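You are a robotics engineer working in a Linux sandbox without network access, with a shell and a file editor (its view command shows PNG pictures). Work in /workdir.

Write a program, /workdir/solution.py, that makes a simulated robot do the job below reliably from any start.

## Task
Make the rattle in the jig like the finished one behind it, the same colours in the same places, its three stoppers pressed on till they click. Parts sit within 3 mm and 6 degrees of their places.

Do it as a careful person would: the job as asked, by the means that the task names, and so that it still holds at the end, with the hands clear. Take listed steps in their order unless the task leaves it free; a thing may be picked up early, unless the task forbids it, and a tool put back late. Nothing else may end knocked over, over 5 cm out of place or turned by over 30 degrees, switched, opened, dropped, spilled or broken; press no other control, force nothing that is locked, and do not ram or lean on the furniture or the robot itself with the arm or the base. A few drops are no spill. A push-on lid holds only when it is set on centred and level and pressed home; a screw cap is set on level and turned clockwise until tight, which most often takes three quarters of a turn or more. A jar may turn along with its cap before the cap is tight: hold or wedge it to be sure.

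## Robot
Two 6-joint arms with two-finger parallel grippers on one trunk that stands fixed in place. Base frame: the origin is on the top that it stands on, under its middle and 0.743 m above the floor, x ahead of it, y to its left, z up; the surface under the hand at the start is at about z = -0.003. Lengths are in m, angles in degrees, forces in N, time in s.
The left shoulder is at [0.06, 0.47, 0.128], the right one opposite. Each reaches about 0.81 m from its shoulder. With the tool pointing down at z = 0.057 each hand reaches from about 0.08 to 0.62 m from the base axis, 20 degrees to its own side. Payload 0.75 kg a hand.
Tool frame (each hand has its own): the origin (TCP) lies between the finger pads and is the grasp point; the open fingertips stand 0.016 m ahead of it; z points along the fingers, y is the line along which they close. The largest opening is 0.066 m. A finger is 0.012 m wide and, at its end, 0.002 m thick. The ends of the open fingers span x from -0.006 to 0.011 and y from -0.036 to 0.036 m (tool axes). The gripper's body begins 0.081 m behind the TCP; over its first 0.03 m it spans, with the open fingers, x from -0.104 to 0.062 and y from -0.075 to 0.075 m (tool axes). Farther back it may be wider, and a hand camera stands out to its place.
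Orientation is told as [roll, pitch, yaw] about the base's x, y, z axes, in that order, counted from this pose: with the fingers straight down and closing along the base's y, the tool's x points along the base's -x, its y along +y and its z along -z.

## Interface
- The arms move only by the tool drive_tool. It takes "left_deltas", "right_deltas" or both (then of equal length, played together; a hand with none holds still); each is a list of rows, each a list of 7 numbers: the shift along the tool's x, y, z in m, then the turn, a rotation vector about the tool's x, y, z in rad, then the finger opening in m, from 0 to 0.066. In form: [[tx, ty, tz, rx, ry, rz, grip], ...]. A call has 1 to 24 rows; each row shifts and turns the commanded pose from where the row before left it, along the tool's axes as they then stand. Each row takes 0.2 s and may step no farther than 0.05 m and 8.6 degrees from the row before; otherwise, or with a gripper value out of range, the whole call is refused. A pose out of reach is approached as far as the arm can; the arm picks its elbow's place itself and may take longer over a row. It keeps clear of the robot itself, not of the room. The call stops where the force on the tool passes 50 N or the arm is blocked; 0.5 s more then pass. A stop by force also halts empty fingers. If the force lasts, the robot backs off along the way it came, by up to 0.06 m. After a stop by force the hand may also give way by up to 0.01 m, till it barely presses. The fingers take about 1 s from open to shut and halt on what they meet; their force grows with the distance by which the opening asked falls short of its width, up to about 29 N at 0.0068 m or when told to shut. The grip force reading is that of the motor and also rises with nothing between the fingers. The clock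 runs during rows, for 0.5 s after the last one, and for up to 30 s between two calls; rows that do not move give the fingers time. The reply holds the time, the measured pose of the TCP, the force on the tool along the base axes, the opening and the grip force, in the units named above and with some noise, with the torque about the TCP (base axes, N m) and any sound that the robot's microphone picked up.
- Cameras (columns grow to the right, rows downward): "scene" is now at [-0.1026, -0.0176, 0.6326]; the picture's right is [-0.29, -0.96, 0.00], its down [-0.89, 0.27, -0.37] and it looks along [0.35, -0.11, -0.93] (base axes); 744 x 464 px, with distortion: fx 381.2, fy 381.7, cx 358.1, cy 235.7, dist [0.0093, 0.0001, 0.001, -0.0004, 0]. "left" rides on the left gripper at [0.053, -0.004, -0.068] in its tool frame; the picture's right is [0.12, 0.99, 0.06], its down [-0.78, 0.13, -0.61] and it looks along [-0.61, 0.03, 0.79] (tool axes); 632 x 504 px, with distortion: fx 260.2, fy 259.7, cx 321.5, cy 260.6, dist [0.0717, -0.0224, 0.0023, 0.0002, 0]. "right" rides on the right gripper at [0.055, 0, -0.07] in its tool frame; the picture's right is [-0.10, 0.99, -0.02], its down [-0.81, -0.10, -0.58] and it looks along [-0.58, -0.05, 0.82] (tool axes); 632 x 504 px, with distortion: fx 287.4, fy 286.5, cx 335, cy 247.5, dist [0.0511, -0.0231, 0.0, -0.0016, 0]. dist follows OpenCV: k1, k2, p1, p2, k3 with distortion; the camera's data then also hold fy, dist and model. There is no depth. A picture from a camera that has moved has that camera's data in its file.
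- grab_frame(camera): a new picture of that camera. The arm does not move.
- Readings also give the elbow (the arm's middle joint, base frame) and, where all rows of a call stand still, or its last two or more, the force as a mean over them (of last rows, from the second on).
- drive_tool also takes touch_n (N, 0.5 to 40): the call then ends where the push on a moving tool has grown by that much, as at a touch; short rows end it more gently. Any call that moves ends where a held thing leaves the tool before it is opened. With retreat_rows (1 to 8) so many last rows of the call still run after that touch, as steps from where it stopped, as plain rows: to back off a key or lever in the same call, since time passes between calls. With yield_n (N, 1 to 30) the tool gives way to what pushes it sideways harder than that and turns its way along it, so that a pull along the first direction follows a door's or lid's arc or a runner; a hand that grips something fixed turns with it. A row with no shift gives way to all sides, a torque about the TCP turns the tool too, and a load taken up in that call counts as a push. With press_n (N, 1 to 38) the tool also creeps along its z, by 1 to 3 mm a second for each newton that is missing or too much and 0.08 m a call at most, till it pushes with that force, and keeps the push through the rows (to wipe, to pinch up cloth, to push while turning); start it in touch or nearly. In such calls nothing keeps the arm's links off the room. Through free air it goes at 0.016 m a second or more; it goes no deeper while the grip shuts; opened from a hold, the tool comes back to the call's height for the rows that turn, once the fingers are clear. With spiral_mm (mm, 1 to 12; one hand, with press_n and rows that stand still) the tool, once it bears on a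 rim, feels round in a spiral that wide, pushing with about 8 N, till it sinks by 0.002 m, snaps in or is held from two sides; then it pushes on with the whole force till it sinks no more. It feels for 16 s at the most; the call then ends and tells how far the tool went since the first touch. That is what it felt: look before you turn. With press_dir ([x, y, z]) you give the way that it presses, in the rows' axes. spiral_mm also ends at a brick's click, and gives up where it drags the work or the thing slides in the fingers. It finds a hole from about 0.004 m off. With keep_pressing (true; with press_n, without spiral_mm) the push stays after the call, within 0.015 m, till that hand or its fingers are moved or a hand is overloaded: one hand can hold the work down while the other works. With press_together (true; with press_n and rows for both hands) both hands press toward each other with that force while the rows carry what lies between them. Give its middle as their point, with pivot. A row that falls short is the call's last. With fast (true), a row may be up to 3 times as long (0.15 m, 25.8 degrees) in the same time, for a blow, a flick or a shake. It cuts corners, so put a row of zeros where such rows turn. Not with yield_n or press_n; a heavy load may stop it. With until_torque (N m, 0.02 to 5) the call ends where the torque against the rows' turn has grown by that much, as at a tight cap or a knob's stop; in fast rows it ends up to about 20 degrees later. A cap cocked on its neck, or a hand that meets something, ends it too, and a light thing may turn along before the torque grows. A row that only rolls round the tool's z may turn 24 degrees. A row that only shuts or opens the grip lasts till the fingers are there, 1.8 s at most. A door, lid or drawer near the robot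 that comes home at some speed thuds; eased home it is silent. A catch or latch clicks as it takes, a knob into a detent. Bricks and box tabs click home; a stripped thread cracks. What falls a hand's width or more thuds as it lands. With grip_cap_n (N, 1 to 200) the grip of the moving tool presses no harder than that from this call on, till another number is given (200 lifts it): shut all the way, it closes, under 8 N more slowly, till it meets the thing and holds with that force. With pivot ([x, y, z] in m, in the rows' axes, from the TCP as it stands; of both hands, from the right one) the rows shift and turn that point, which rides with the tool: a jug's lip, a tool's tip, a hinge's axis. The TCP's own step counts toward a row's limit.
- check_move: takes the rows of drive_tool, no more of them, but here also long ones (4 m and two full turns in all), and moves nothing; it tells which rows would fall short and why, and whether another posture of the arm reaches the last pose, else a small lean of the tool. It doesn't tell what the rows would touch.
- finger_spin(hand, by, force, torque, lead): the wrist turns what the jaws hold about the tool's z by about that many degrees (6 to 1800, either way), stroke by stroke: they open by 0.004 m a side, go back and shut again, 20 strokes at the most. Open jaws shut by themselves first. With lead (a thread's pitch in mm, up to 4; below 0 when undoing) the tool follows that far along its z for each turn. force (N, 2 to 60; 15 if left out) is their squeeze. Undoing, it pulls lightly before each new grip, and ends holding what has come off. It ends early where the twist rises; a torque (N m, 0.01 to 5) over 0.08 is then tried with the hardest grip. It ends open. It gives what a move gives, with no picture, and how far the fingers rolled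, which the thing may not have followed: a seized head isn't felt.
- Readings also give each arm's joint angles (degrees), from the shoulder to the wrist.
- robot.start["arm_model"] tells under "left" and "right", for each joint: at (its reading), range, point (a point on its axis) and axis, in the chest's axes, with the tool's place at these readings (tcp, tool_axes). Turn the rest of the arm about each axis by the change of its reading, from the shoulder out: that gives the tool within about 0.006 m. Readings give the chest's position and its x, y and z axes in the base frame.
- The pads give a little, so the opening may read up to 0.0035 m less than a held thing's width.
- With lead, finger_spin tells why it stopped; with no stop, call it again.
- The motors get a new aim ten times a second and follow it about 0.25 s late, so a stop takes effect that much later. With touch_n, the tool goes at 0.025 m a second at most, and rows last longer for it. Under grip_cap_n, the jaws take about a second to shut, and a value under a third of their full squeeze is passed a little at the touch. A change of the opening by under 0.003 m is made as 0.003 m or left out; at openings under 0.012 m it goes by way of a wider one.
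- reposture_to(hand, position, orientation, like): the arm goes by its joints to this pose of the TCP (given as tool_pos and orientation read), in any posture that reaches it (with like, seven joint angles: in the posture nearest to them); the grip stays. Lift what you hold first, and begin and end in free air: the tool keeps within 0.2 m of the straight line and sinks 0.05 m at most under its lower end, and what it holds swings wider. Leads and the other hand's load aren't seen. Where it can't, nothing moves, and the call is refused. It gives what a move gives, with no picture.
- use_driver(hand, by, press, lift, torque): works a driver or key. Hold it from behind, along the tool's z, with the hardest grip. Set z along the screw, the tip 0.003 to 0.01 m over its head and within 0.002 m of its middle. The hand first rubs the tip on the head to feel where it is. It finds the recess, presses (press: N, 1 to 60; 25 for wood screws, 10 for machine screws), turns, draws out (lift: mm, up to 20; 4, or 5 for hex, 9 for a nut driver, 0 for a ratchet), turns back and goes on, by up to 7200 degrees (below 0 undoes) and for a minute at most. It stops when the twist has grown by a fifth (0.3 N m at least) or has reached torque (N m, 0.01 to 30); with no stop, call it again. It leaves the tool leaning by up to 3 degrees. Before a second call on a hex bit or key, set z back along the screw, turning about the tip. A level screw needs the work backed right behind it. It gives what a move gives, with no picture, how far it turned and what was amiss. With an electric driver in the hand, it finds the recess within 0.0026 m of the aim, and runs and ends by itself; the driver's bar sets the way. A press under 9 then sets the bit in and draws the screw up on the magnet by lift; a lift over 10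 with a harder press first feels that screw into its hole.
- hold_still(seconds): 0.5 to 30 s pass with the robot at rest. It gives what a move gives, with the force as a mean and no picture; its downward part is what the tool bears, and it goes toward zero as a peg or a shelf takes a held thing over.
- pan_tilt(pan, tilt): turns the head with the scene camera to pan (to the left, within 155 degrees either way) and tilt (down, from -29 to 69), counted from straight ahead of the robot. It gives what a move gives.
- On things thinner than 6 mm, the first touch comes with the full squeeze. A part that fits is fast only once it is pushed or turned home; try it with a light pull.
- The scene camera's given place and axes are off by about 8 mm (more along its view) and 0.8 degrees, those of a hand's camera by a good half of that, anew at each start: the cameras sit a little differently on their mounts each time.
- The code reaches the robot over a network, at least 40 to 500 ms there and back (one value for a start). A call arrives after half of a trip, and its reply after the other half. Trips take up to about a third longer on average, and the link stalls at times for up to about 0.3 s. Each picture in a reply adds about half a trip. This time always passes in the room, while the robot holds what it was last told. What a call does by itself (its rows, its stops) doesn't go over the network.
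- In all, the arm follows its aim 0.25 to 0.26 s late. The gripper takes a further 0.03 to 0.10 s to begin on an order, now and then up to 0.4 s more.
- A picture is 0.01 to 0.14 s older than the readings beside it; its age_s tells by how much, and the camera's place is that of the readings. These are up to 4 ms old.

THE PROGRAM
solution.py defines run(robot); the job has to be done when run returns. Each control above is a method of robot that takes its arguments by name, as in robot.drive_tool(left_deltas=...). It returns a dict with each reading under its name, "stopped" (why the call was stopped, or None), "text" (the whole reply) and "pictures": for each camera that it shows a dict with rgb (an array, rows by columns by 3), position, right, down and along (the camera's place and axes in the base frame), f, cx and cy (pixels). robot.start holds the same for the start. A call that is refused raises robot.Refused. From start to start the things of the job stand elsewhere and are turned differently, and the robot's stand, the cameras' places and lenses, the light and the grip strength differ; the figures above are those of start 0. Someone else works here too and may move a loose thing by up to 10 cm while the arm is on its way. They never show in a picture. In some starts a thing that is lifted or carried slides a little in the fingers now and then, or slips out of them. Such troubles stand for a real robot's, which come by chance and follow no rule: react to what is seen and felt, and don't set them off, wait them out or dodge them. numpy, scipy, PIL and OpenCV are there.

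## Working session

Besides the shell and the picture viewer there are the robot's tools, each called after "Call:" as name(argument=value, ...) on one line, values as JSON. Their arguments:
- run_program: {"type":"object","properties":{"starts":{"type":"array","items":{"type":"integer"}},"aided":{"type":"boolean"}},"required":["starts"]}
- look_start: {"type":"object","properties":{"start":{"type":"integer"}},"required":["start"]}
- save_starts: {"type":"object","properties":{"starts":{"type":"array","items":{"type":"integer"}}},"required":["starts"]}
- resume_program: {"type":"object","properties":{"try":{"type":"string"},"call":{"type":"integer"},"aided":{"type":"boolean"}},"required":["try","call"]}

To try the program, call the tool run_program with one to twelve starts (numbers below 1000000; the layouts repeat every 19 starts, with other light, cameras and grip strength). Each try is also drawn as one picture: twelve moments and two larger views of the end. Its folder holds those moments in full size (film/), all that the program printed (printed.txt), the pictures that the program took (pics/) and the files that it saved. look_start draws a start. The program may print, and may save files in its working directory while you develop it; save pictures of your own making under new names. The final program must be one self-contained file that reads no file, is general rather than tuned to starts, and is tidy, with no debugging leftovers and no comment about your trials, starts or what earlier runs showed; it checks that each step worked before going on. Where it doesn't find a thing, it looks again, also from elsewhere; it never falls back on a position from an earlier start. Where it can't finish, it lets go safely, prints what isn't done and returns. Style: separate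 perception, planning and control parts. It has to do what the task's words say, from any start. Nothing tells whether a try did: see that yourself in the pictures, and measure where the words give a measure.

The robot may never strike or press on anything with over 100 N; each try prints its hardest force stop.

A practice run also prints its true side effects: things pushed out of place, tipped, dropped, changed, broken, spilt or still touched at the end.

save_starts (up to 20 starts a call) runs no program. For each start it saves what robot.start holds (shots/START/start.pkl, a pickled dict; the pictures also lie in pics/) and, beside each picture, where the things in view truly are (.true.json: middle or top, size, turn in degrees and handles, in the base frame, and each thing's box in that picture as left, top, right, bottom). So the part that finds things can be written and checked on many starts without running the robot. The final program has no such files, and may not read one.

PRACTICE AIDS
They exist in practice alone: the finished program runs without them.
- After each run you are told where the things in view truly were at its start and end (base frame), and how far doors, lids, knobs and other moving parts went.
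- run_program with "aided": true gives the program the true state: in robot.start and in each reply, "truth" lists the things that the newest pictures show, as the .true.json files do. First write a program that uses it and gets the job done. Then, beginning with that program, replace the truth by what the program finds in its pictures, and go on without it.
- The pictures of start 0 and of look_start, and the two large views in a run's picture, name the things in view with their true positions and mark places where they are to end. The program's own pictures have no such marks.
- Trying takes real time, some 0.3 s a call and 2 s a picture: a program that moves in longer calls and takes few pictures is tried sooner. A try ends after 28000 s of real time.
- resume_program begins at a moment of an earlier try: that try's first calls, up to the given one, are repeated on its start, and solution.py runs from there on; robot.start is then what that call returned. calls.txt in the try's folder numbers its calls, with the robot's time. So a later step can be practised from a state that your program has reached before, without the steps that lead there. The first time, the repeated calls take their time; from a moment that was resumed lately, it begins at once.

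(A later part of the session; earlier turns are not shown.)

View /workdir/dev/v.png

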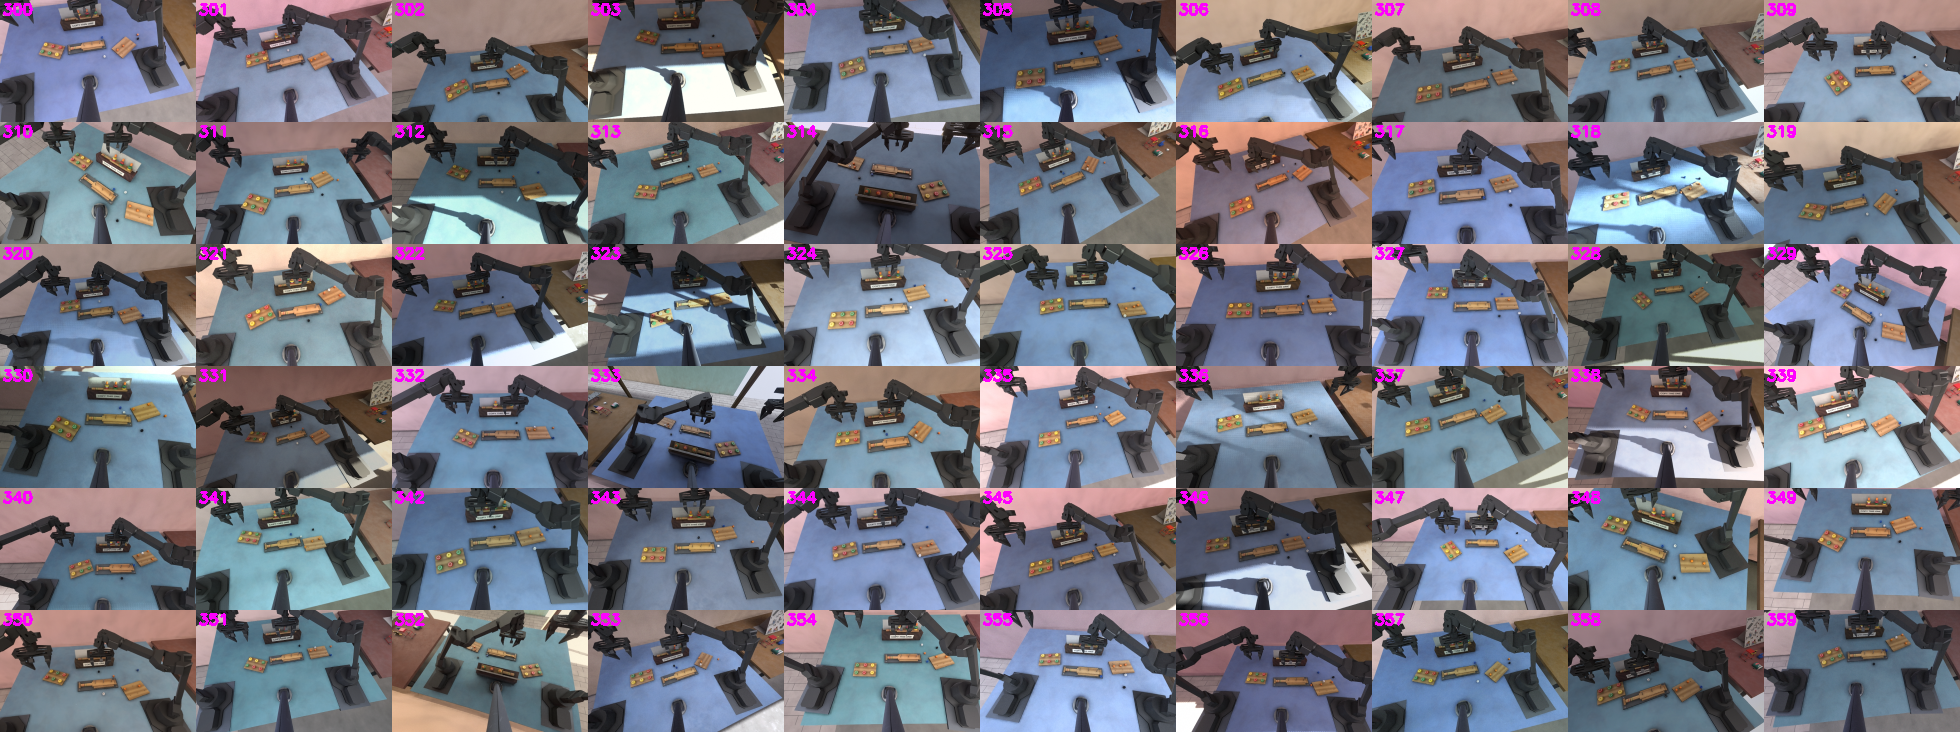

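```bash
cd /workdir; ls; ls src dev; wc -l src/*
```

```text
dev
pics
runs
shots
solution.py
src
start0
dev:
S.py
S_old.py
ba0.py
ba1.py
ba_007_start14.pkl
ba_007_start19.pkl
ba_007_start3.pkl
ba_007_start4.pkl
bad.py
base.py
bm.py
build.py
bx.pkl
bx.py
cols.pkl
cr.py
dbg.py
ed.py
er.py
err1.py
exp1.py
exp2.py
exp3.py
exp4.py
exp5.py
exp6.py
exp7.py
exp8.py
exp9.py
faults.py
fing.py
fits.py
fr.py
hard.pkl
heads.pkl
jb.py
jf.py
jf2.py
layouts.pkl
ld.py
lg.py
ly.py
m0.png
m1.png
m2.png
m3.png
m4.png
mont.py
ms.py
mv.py
p2.py
pics.py
pk.py
plot.py
pn.py
pr.py
pr2.py
rec.py
res.py
rp.py
st.py
sunst.pkl
t1.py
t10.py
t100.py
t101.py
t102.py
t103.py
t104.py
t105.py
t106.py
t11.py
t12.py
t13.py
t14.py
t15.py
t16.py
t17.py
t18.py
t19.py
t2.py
t20.py
t21.py
t22.py
t23.py
t24.py
t25.py
t26.py
t27.py
t28.py
t29.py
t3.py
t30.py
t31.py
t32.py
t33.py
t4.py
t40.py
t41.py
t42.py
t43.py
t44.py
t45.py
t5.py
t6.py
t7.py
t70.py
t71.py
t72.py
t73.py
t74.py
t75.py
t76.py
t77.py
t78.py
t79.py
t8.py
t80.py
t81.py
t82.py
t9.py
t90.py
t91.py
t92.py
t93.py
t94.py
t95.py
t96.py
t97.py
t98.py
t99.py
th.py
th2.py
tr.py
unused.py
v.png
vis.py
why.py

src:
10_geometry.py
20_things.py
30_views.py
32_jig.py
34_parts.py
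36_bench.py
40_planning.py
50_control.py
60_job.py
  142 src/10_geometry.py
  114 src/20_things.py
  184 src/30_views.py
  247 src/32_jig.py
  209 src/34_parts.py
  165 src/36_bench.py
  243 src/40_planning.py
  177 src/50_control.py
  448 src/60_job.py
 1929 total
```

```bash
cd /workdir; cat src/34_parts*; cat src/36_bench*
```

```text
# ======================================================================================
# Perception: the parts
# ======================================================================================

GREY_AS_ORANGE, WOOD_AS_ORANGE = 0.5, 0.85  # how much like orange these look


def likeness(colour, colours):
    """How much like a thing of this colour pixels look: about 1 more on it than beside it."""
    red, green = np.moveaxis(chroma(colours), -1, 0)
    blue = np.maximum(-2 * (red + green) - 0.4, 0)
    if "sunlit" in colour:  # half bleached and half in the shade, it is known by its edges alone
        return np.zeros_like(blue)
    if colour == "white":
        return 0.7 * np.log(colours.min(-1) + 12) - 0.8 * np.maximum(red + green, 0)
    if colour in ("black", "shaded white"):
        return -0.7 * np.log(colours.max(-1) + 12) - 0.7 * blue
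    bleached = np.clip((colours[..., :2].min(-1) - 195) / 80, 0, 0.4)
    level = {"red": 3 * (red - 0.7 * abs(green) - 0.04), "green": 4 * np.minimum(-red, green),
             "yellow": 2.5 * (green - 2 * abs(red)) + 0.2 + bleached, "blue": blue, "wood": 4 * warmth(colours),
             "orange": 3.5 * np.minimum(red, 2 * green - red + 0.15) + GREY_AS_ORANGE}[colour]
    return np.maximum(level, 0)


def likeness_picture(view, colour):
    if colour not in view.cache:
        view.cache[colour] = likeness(colour, cv2.GaussianBlur(view.rgb, (0, 0), 1.0))
    return view.cache[colour]


def best_places(scores, points, apart):
    peaks = (scores > 0.08) & (scores == cv2.dilate(scores, np.ones((2 * apart + 1,) * 2)))
    return sorted(zip(scores[peaks], points[peaks]), key=lambda spot: -spot[0])


def find_spots(view, colour, plane, half):
    """The places on a level plane that stand out like a part of this colour, the best first."""
    if colour == "sunlit orange":
        return find_rims(view, plane, half)
    step = 2 * MM
    points = apply(plane, plane_grid(*half, step))
    pixels = view.project(points)
    level = view.sample(pixels, likeness_picture(view, colour))
    radius = shape_of(colour).radius / step
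    if colour == "orange":
        level = np.maximum(level, WOOD_AS_ORANGE)
    elif colour == "white":  # the dark hole is filled in
        level = cv2.morphologyEx(level, cv2.MORPH_CLOSE, cv2.getStructuringElement(cv2.MORPH_ELLIPSE, (5, 5)))
    smooth = cv2.GaussianBlur(level, (0, 0), 0.8)
    rings = (circle(size, count=12)[:, :2] for size in (0.5 * radius, radius + 3.5))
    within, around = (np.sort([shift_image(smooth, way, order=0, mode="nearest") for way in ring], 0) for ring in rings)
    return best_places((within[:9].mean(0) - around[7:11].mean(0)) * view.shows(pixels), points, round(1.3 * radius))


def find_rims(view, plane, half):
    """The places on a level plane at which two round edges show like those of a stopper, the best first."""
    points = apply(plane, plane_grid(*half, MM))
    scores = view.shows(view.project(points)).astype(np.float32)
    for radius, height in STOPPER_RIMS:
        image = tones(view.sample(view.project(points + UP * height)))
        inner, outer = (np.array([cv2.getRectSubPix(image, image.shape[1::-1], tuple(way[:2] + np.divide(half, MM)))
                                  for way in circle(radius / MM + side, count=16)]) for side in (-0.8, 1.0))
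        scores *= np.sqrt(np.minimum(length(inner - outer), 0.4).mean(0))
    return best_places(scores, points, 10)


def loop_in_picture(view, pose, loop):
    """The pixels of a closed loop given in a thing's frame, and its outward normals."""
    pixels = view.project(apply(pose, loop))
    normals = unit((np.roll(pixels, 1, 0) - np.roll(pixels, -1, 0))[:, ::-1] * [-1, 1])
    return pixels, normals * np.sign(((pixels - pixels.mean(0)) * normals).sum())


def top_shown(view, pose):
    """How squarely a thing's top faces the camera: from 1 to -1."""
    return unit(apply(invert(pose), view.pose[:3, 3]))[2]


def outline_of(view, shape, pose):
    return silhouette(shape.points, apply(invert(pose), view.pose[:3, 3]), 64 if shape.radius < 0.02 else 150)


def outline_contrast(view, thing, offsets=np.zeros((1, 1, 2))):
    """How much more like a thing it looks just inside its outline than outside, for each shift of it."""
    pixels, normals = loop_in_picture(view, thing.pose, outline_of(view, thing.shape, thing.pose))
    if "sunlit" in thing.colour:
        step = length(np.subtract(*(tones(view.sample(pixels + offsets + way * normals)) for way in (-1.5, 1.5))))
    else:
        level = likeness_picture(view, thing.colour)
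        step = np.subtract(*(view.sample(pixels + offsets + way * normals, level) for way in (-3, 3)))
    shown = view.shows(pixels + offsets)
    return (np.clip(step, -0.5, 0.5) * shown).sum(1) / np.maximum(shown.sum(1), 0.6 * len(pixels))


def fit_thing(view, thing, turns, shifts, search):
    """Fit a thing to a view: the thing in its new pose, scored by the share of its outline that is met.

    turns and shifts tell by how much it may have moved, about and along the base's axes; search is
    how far away it is looked for. Blur and glare swell an outline, so that is fitted as well.
    """
    shape = thing.shape

    def posed(values):
        return frame(turn(*values[:3]) @ thing.pose[:3, :3], thing.centre + values[3:6])

    def edges(pixels, normals, reach):
        return find_edges(view, pixels, normals, reach, lambda colours: likeness(thing.colour, colours), 0.4)

    def measure(values, reach):
        loops = [(outline_of(view, shape, posed(values)), edges, 0.5 if shape.ring else 1.0, 1)]
        if shape.ring and top_shown(view, posed(values)) > 0.35:
            loops.append((circle(shape.ring, shape.half, 32), functools.partial(find_ridges, view), 2.0, 0))
        if thing.colour == "sunlit orange" and top_shown(view, posed(values)) > 0.5:
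            loops.append((circle(*STOPPER_RIMS[0], 32), edges, 1.0, 0))
        tried, matches = 0, []
        for points, finder, weight, swelling in loops:
            pixels, normals = loop_in_picture(view, posed(values), points)
            found, strength = finder(pixels + swelling * values[6] * normals, normals, reach)
            sought = view.shows(pixels) & np.isfinite(strength)
            used = sought & (strength > 0.07)
            tried += sought.sum()
            if used.sum() < 0.2 * sought.sum() - 2:  # without its ring, a bottle top is not top side up
                return 0, None
            matches.append((points[used], found[used], weight * normals[used], np.full(used.sum(), weight * swelling)))
        points, found, normals, swelling = (np.concatenate(column) for column in zip(*matches))
        return tried, lambda v: ((view.project(apply(posed(v), points)) - found) * normals).sum(1) + swelling * v[6]

    if apply(invert(view.pose), thing.centre)[2] < 0.03:
        return Thing(thing.colour, thing.pose)
    span = search * view.focal[0] / length(thing.centre - view.pose[:3, 3])
    offsets = plane_grid(span, span, 2)[..., :2].reshape(-1, 1, 2)
    scores = outline_contrast(view, thing, offsets) * (1 - 0.15 * length(offsets[:, 0]) / (span + 2))
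    outline = outline_of(view, shape, thing.pose)
    expected = view.project(apply(thing.pose, outline))
    target, weights = expected + offsets[scores.argmax()], view.shows(expected)[:, None] / 3
    start = np.r_[np.zeros(6), 0.8 * (thing.colour == "white")]
    covariance = np.diag(np.r_[turns * np.ones(3), shifts * np.ones(3), 0.7] ** 2)
    covariance[3:6, 3:6] += thing.spread
    rough, _ = solve(lambda v: ((view.project(apply(posed(v), outline)) - target) * weights).ravel(),
                     start, start, covariance, 100.0)
    fit = fit_outline(measure, rough, start, covariance, (4, 3, 2) if "sunlit" in thing.colour else (7, 5, 3, 3))
    return Thing(thing.colour, posed(fit.values), fit.matched / max(fit.tried, 30), fit.covariance[3:6, 3:6])


def refit(view, part, turns, shifts, search, needed=0.5):
    """A known part fitted anew, where it is expected or a little way off, or None."""
    best = Thing(part.colour, part.pose)
    for look, span in itertools.product([part.colour] + ["shaded white"] * (part.colour == "white"), (search, 0)):
        found = fit_thing(view, replace(part, colour=look), turns, shifts, span)
        if found.score > best.score and outline_contrast(view, found)[0] > 0.04:
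            best = found
        if best.score > 0.85:
            break
    else:
        found = fit_thing(view, replace(part, colour=f"sunlit {part.colour}"), turns, shifts, 0)
        best = max(best, replace(found, score=found.score - 0.15), key=lambda thing: thing.score)
    return replace(best, colour=part.colour) if best.score > needed else None


def inner_pixels(view, part):
    pixels = view.project(apply(part.pose, outline_of(view, part.shape, part.pose)))
    return np.vstack([pixels + share * (pixels.mean(0) - pixels) for share in (0.15, 0.35, 0.55)])


def mere_ring(view, bead):
    """Whether what was fitted as a bead is only the ring on a bottle top, with that top's colour inside it."""
    colours = view.sample(inner_pixels(view, bead))
    return np.median(length(chroma(colours)) - likeness("blue", colours)) > 0.18


def holed(view, part):
    """Whether a dark hole shows in a part's top."""
    rings = (apply(part.pose, circle(share * part.shape.radius, part.shape.half)) for share in (0.15, 0.55))
    middle, around = (brightness(view.sample(view.project(ring))) for ring in rings)
    return np.percentile(middle, 20) < np.median(around) - 0.25


def recognised(view, part):
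    """How surely a fitted outline is a part of its colour: up to 1, or 0 if too doubtful."""
    inside, upright = inner_pixels(view, part), abs(part.axis[2]) > 0.98
    sureness = (part.score + outline_contrast(view, part)[0]) / 1.5
    needed = 0.77 if not upright else 0.62 if part.shape is BEAD else 0.7
    if sureness < needed or view.shows(inside).mean() < 0.6:
        return 0
    if part.shape is CAP:
        return sureness * (abs(top_shown(view, part.pose)) > 0.35)
    hue = np.median(warmth(view.sample(inside[view.shows(inside)])))
    bluer_than_table = hue < np.percentile(warmth(view.rgb[::4, ::4]), 15) - 0.05
    return sureness * {"blue": bluer_than_table, "black": hue < 0.2 and not bluer_than_table,
                       "white": abs(hue) < 0.14 and (holed(view, part) or not upright),
                       "orange": hue > 0.3, "sunlit orange": hue > 0.04 and not holed(view, part)}[part.colour]


def locate_part(view, colour, point, scale, fallen):
    """The part that stands or lies near a point, or None. Only one that may have fallen is tried upside down."""
    def fitted(rotation, turns):
        search = 2 * MM if "sunlit" in colour else 7 * MM
        return fit_thing(view, Thing(colour, frame(rotation * scale, point)), np.radians(turns), 10 * MM, search)

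    best = fitted(np.eye(3), 1.5)
    if best.score < 0.9 and "sunlit" not in colour:
        tilt, turns = (18, 6) if SHAPES[colour] is CAP else (90, [1.5, 1.5, 25])
        others = [(fitted(turn(z=angle * DEG) @ turn(y=tilt * DEG), turns), 0.08) for angle in range(0, 360, 40)]
        if fallen and SHAPES[colour] is not BEAD:
            others.append((fitted(turn(y=np.pi), 1.5), 0.16 if SHAPES[colour].ring else 0.08))
        other, handicap = max(others, key=lambda entry: entry[0].score - entry[1])
        best = other if other.score > max(best.score + handicap, 0.7) else best
    best.score = recognised(view, best) * (abs(best.centre - point)[2] < 25 * MM)
    return best if best.score else None
# ======================================================================================
# Perception: the map of the table
# ======================================================================================

SEEN_ONCE, SEEN_TWICE, JUST_HANDLED = 1, 2, 4  # added to the score of a part on the map


def name_colours(samples):
    """The colours of the parts on each pin, by samples of them; the kit has two tops and one bead of each colour."""
    def hue(place):
        tints = chroma(samples[place])
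        return wrap(heading(length(tints) @ tints) - 70 * DEG)

    def paleness(pin):
        return np.percentile(samples[pin, 1], 40, 0).min() / np.median(samples[pin, 3], 0).max()

    tops = sorted(itertools.product(range(3), (0, 2)), key=hue)
    *dark, white = sorted(range(3), key=paleness)
    black, blue = sorted(dark, key=lambda pin: -np.median(warmth(samples[pin, 1])))
    names = dict(zip(tops + [(white, 1), (black, 1), (blue, 1)],
                     ("red", "red", "yellow", "yellow", "green", "green", "white", "black", "blue")))
    return tuple(tuple(names.get((pin, layer), "orange") for layer in range(4)) for pin in range(3))


class Bench:
    """What is known of the things on the table."""

    def __init__(self, calibration):
        self.calibration = calibration
        self.stand_from_jig = None
        self.boards = []
        self.parts = []  # the loose ones, and spots that may be some
        self.missing = None  # the colour of a part that is not where it should be

    @property
    def ground(self):
        """The jig's frame without its scale."""
        jig = self.calibration.jig()
        return frame(jig[:3, :3] / self.calibration.scale, jig[:3, 3])

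    @property
    def stand(self):
        return self.ground @ self.stand_from_jig

    @property
    def rest(self):
        """The frame of the place on the handle where a bottle top changes hands."""
        return self.calibration.jig() @ self.calibration.stick() @ frame(origin=REST)

    def find_stand(self, view, needed=0.15):
        """Look behind the jig for the row of three stoppers on the finished rattle."""
        known = self.stand_from_jig is not None
        around = self.stand_from_jig if known else frame(origin=[0, 0.25, 0])
        shifts = plane_grid(*(0.03, 0.04) if known else (0.1, 0.07), 2 * MM)
        blur = 1.0 if view.name == "scene" else 5.0
        level = cv2.GaussianBlur(np.maximum(likeness_picture(view, "orange"), GREY_AS_ORANGE), (0, 0), blur)

        def orange(pin, aside):
            pixels = view.project(apply(self.ground, apply(around @ ON_STAND @ seat(pin, 3), [aside, 0, 0]) + shifts))
            return np.where(view.shows(pixels), view.sample(pixels, level), np.nan)

        scores = np.cbrt(np.prod([np.fmax(orange(pin, 0) - np.maximum(orange(pin, 0.025), orange(pin, -0.025)), 0)
                                  for pin in range(3)], 0))
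        if scores.max() < needed:
            return False
        self.stand_from_jig = shifted(around, shifts.reshape(-1, 3)[scores.argmax()])
        return True

    def read_pattern(self, view):
        """The finished rattle's colours, pin by pin from the bottom up, or None."""
        samples = {}
        for pin in range(3):
            guess = Thing("orange", self.stand @ ON_STAND @ seat(pin, 3))
            stopper = fit_thing(view, guess, 0.5 * DEG, 4 * MM, 10 * MM)
            front = heading(apply(invert(stopper.pose), view.pose[:3, 3])) + np.linspace(-1.1, 1.1, 21)
            for layer, height in enumerate(SEATS - SEATS[3] - [0, 3 * MM, 0, 0]):
                points = [turn(z=angle) @ [0.95 * LAYERS[layer].radius, 0, height] for angle in front]
                pixels = view.project(apply(stopper.pose, points))
                if stopper.score < 0.5 or view.shows(pixels).mean() < 0.6:
                    return None
                samples[pin, layer] = view.sample(pixels[view.shows(pixels)])
        return name_colours(samples)

    def open_table(self, view):
        """A copy of a view that hides the mounted parts, and the stand and the robot's feet above a part's height."""
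        stand, feet = (np.maximum(boxes, [-np.inf, -np.inf, 30 * MM])
                       for boxes in (STAND, FEET + np.array([[1, 1, 0], [-1, -1, 0]]) * 9 * MM))
        bodies = [apply(self.stand, corners(box)) for box in stand] + [corners(box) for box in feet]
        return view.without(bodies + stack_bodies(self.calibration.jig(), self.calibration.filled), 1)

    def find_boards(self, view):
        jig = self.calibration.jig()
        view, self.boards = self.open_table(view).without([apply(jig, corners(PLATE))], 0), []
        for _ in range(2):
            score, pose = match_from_above(view, BOARD[None], [1], jig, 0.55, np.arange(0, 180, 4) * DEG)
            if score > 0.65:
                board = fit_thing(view, Thing("wood", pose), [1e-4, 1e-4, 3 * DEG], [0.01, 0.01, 1e-4], 4 * MM)
                self.boards.append(board)
                view.hide(board.points, 0)
        return len(self.boards) == 2

    def spot_parts(self, view):
        """Take the likeliest spots of each colour in a head camera's view for the loose parts."""
        view = self.open_table(view)
        plane = frame(origin=[0.2, 0, self.calibration.table + 14 * MM])
        self.parts = [Thing(colour, frame(np.eye(3) * self.calibration.scale, point), min(score, 1.0))
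                      for colour in COLOURS for score, point in find_spots(view, colour, plane, (0.45, 0.68))[:4]]

    def examine(self, views, point):
        """Bring the map up to date around a point by two views from near by; gives the parts seen in both."""
        views = [self.open_table(view) for view in views]
        for number, board in enumerate(self.boards):
            if length(board.centre - point) < 0.16:
                found = fit_thing(views[0], board, [1e-4, 1e-4, 3 * DEG], [0.01, 0.01, 2 * MM], 20 * MM)
                found.pose[2, 3] = self.calibration.table
                self.boards[number] = found if found.score > 0.6 else board
        plane = frame(origin=[*point[:2], self.calibration.table + 14 * MM])
        seen = []
        for look, (first, second) in itertools.product([*COLOURS, "sunlit orange"], (views, views[::-1])):
            colour = look.split()[-1]
            for score, spot in find_spots(first, look, plane, (0.15, 0.15))[:4]:
                known = [part.score for part in seen
                         if part.colour == colour and length((part.centre - spot)[:2]) < 12 * MM]
                if max(known, default=0) > SEEN_TWICE + 0.88 * (look == colour) or score < 0.12:
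                    continue
                part = locate_part(first, look, spot, self.calibration.scale, colour == self.missing)
                if part is not None:
                    again = fit_thing(second, part, np.radians([1.5, 1.5, 10]), 0.7 * MM, 12 * MM)
                    sureness = recognised(second, again)
                    again.score, part.score = SEEN_TWICE + (part.score + sureness) / 2, SEEN_ONCE + part.score
                    seen.append(replace(again if sureness else part, colour=colour))
        unseen = [part for part in self.parts if length(part.centre - point) > 0.1 or not any(
            view.shows(view.project(part.centre + circle(part.radius + 5 * MM))).all() for view in views)]
        self.parts = []
        for part in sorted(seen, key=lambda part: -part.score) + unseen:
            if all(length((part.centre - kept.centre)[:2]) > kept.radius + 5 * MM for kept in self.parts):
                self.parts.append(part)
        return [part for part in self.parts if part in seen and part.score > SEEN_TWICE]

    def obstacles(self, spare=None):
        """All that stands on the table, but for one part, as rows of x, y, yaw, half sizes, rounding and top.

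        A doubtful spot on the jig is taken for a piece of the jig.
        """
        def block(pose, box):
            middle, half = apply(pose, box.mean(0)), length(pose[:3, 0]) * (box[1] - box[0]) / 2
            return [*middle[:2], heading(pose[:, 0]), *half[:2], 0, middle[2] + half[2]]

        def post(point, radius, height):
            return [*point[:2], 0, 0, 0, radius, point[2] + height]

        jig = self.calibration.jig()
        rows = [block(np.eye(4), box) for box in (*FEET, *FITTINGS)] + [block(jig, box) for box in JIG_BOXES]
        for arm in self.calibration.kinematics.values():
            rows += [post(arm.shoulder * [1, 1, 0], *step) for step in TURRET]
        rows += [block(self.stand, box) for box in (*STAND, BEYOND_STAND) if self.stand_from_jig is not None]
        rows += [post(body.mean(0), np.ptp(body[:, 0]) / 2, np.ptp(body[:, 2]) / 2)
                 for body in stack_bodies(jig, self.calibration.filled)]
        radius, height = PEDESTAL if spare and spare.shape is CAP else PEG
        for board in self.boards:
            rows += [block(board.pose, BOARD)] + [post(peg, radius, height) for peg in apply(board.pose, BOARD_PEGS)
                                                  if not spare or length((peg - spare.centre)[:2]) > 2 * radius]
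        rows += [post(part.centre, part.radius, part.half) for part in self.parts if part is not spare
                 and (part.score > SEEN_TWICE or (abs(apply(invert(jig), part.centre)) > PLATE[1])[:2].any())]
        return np.array(rows)
```

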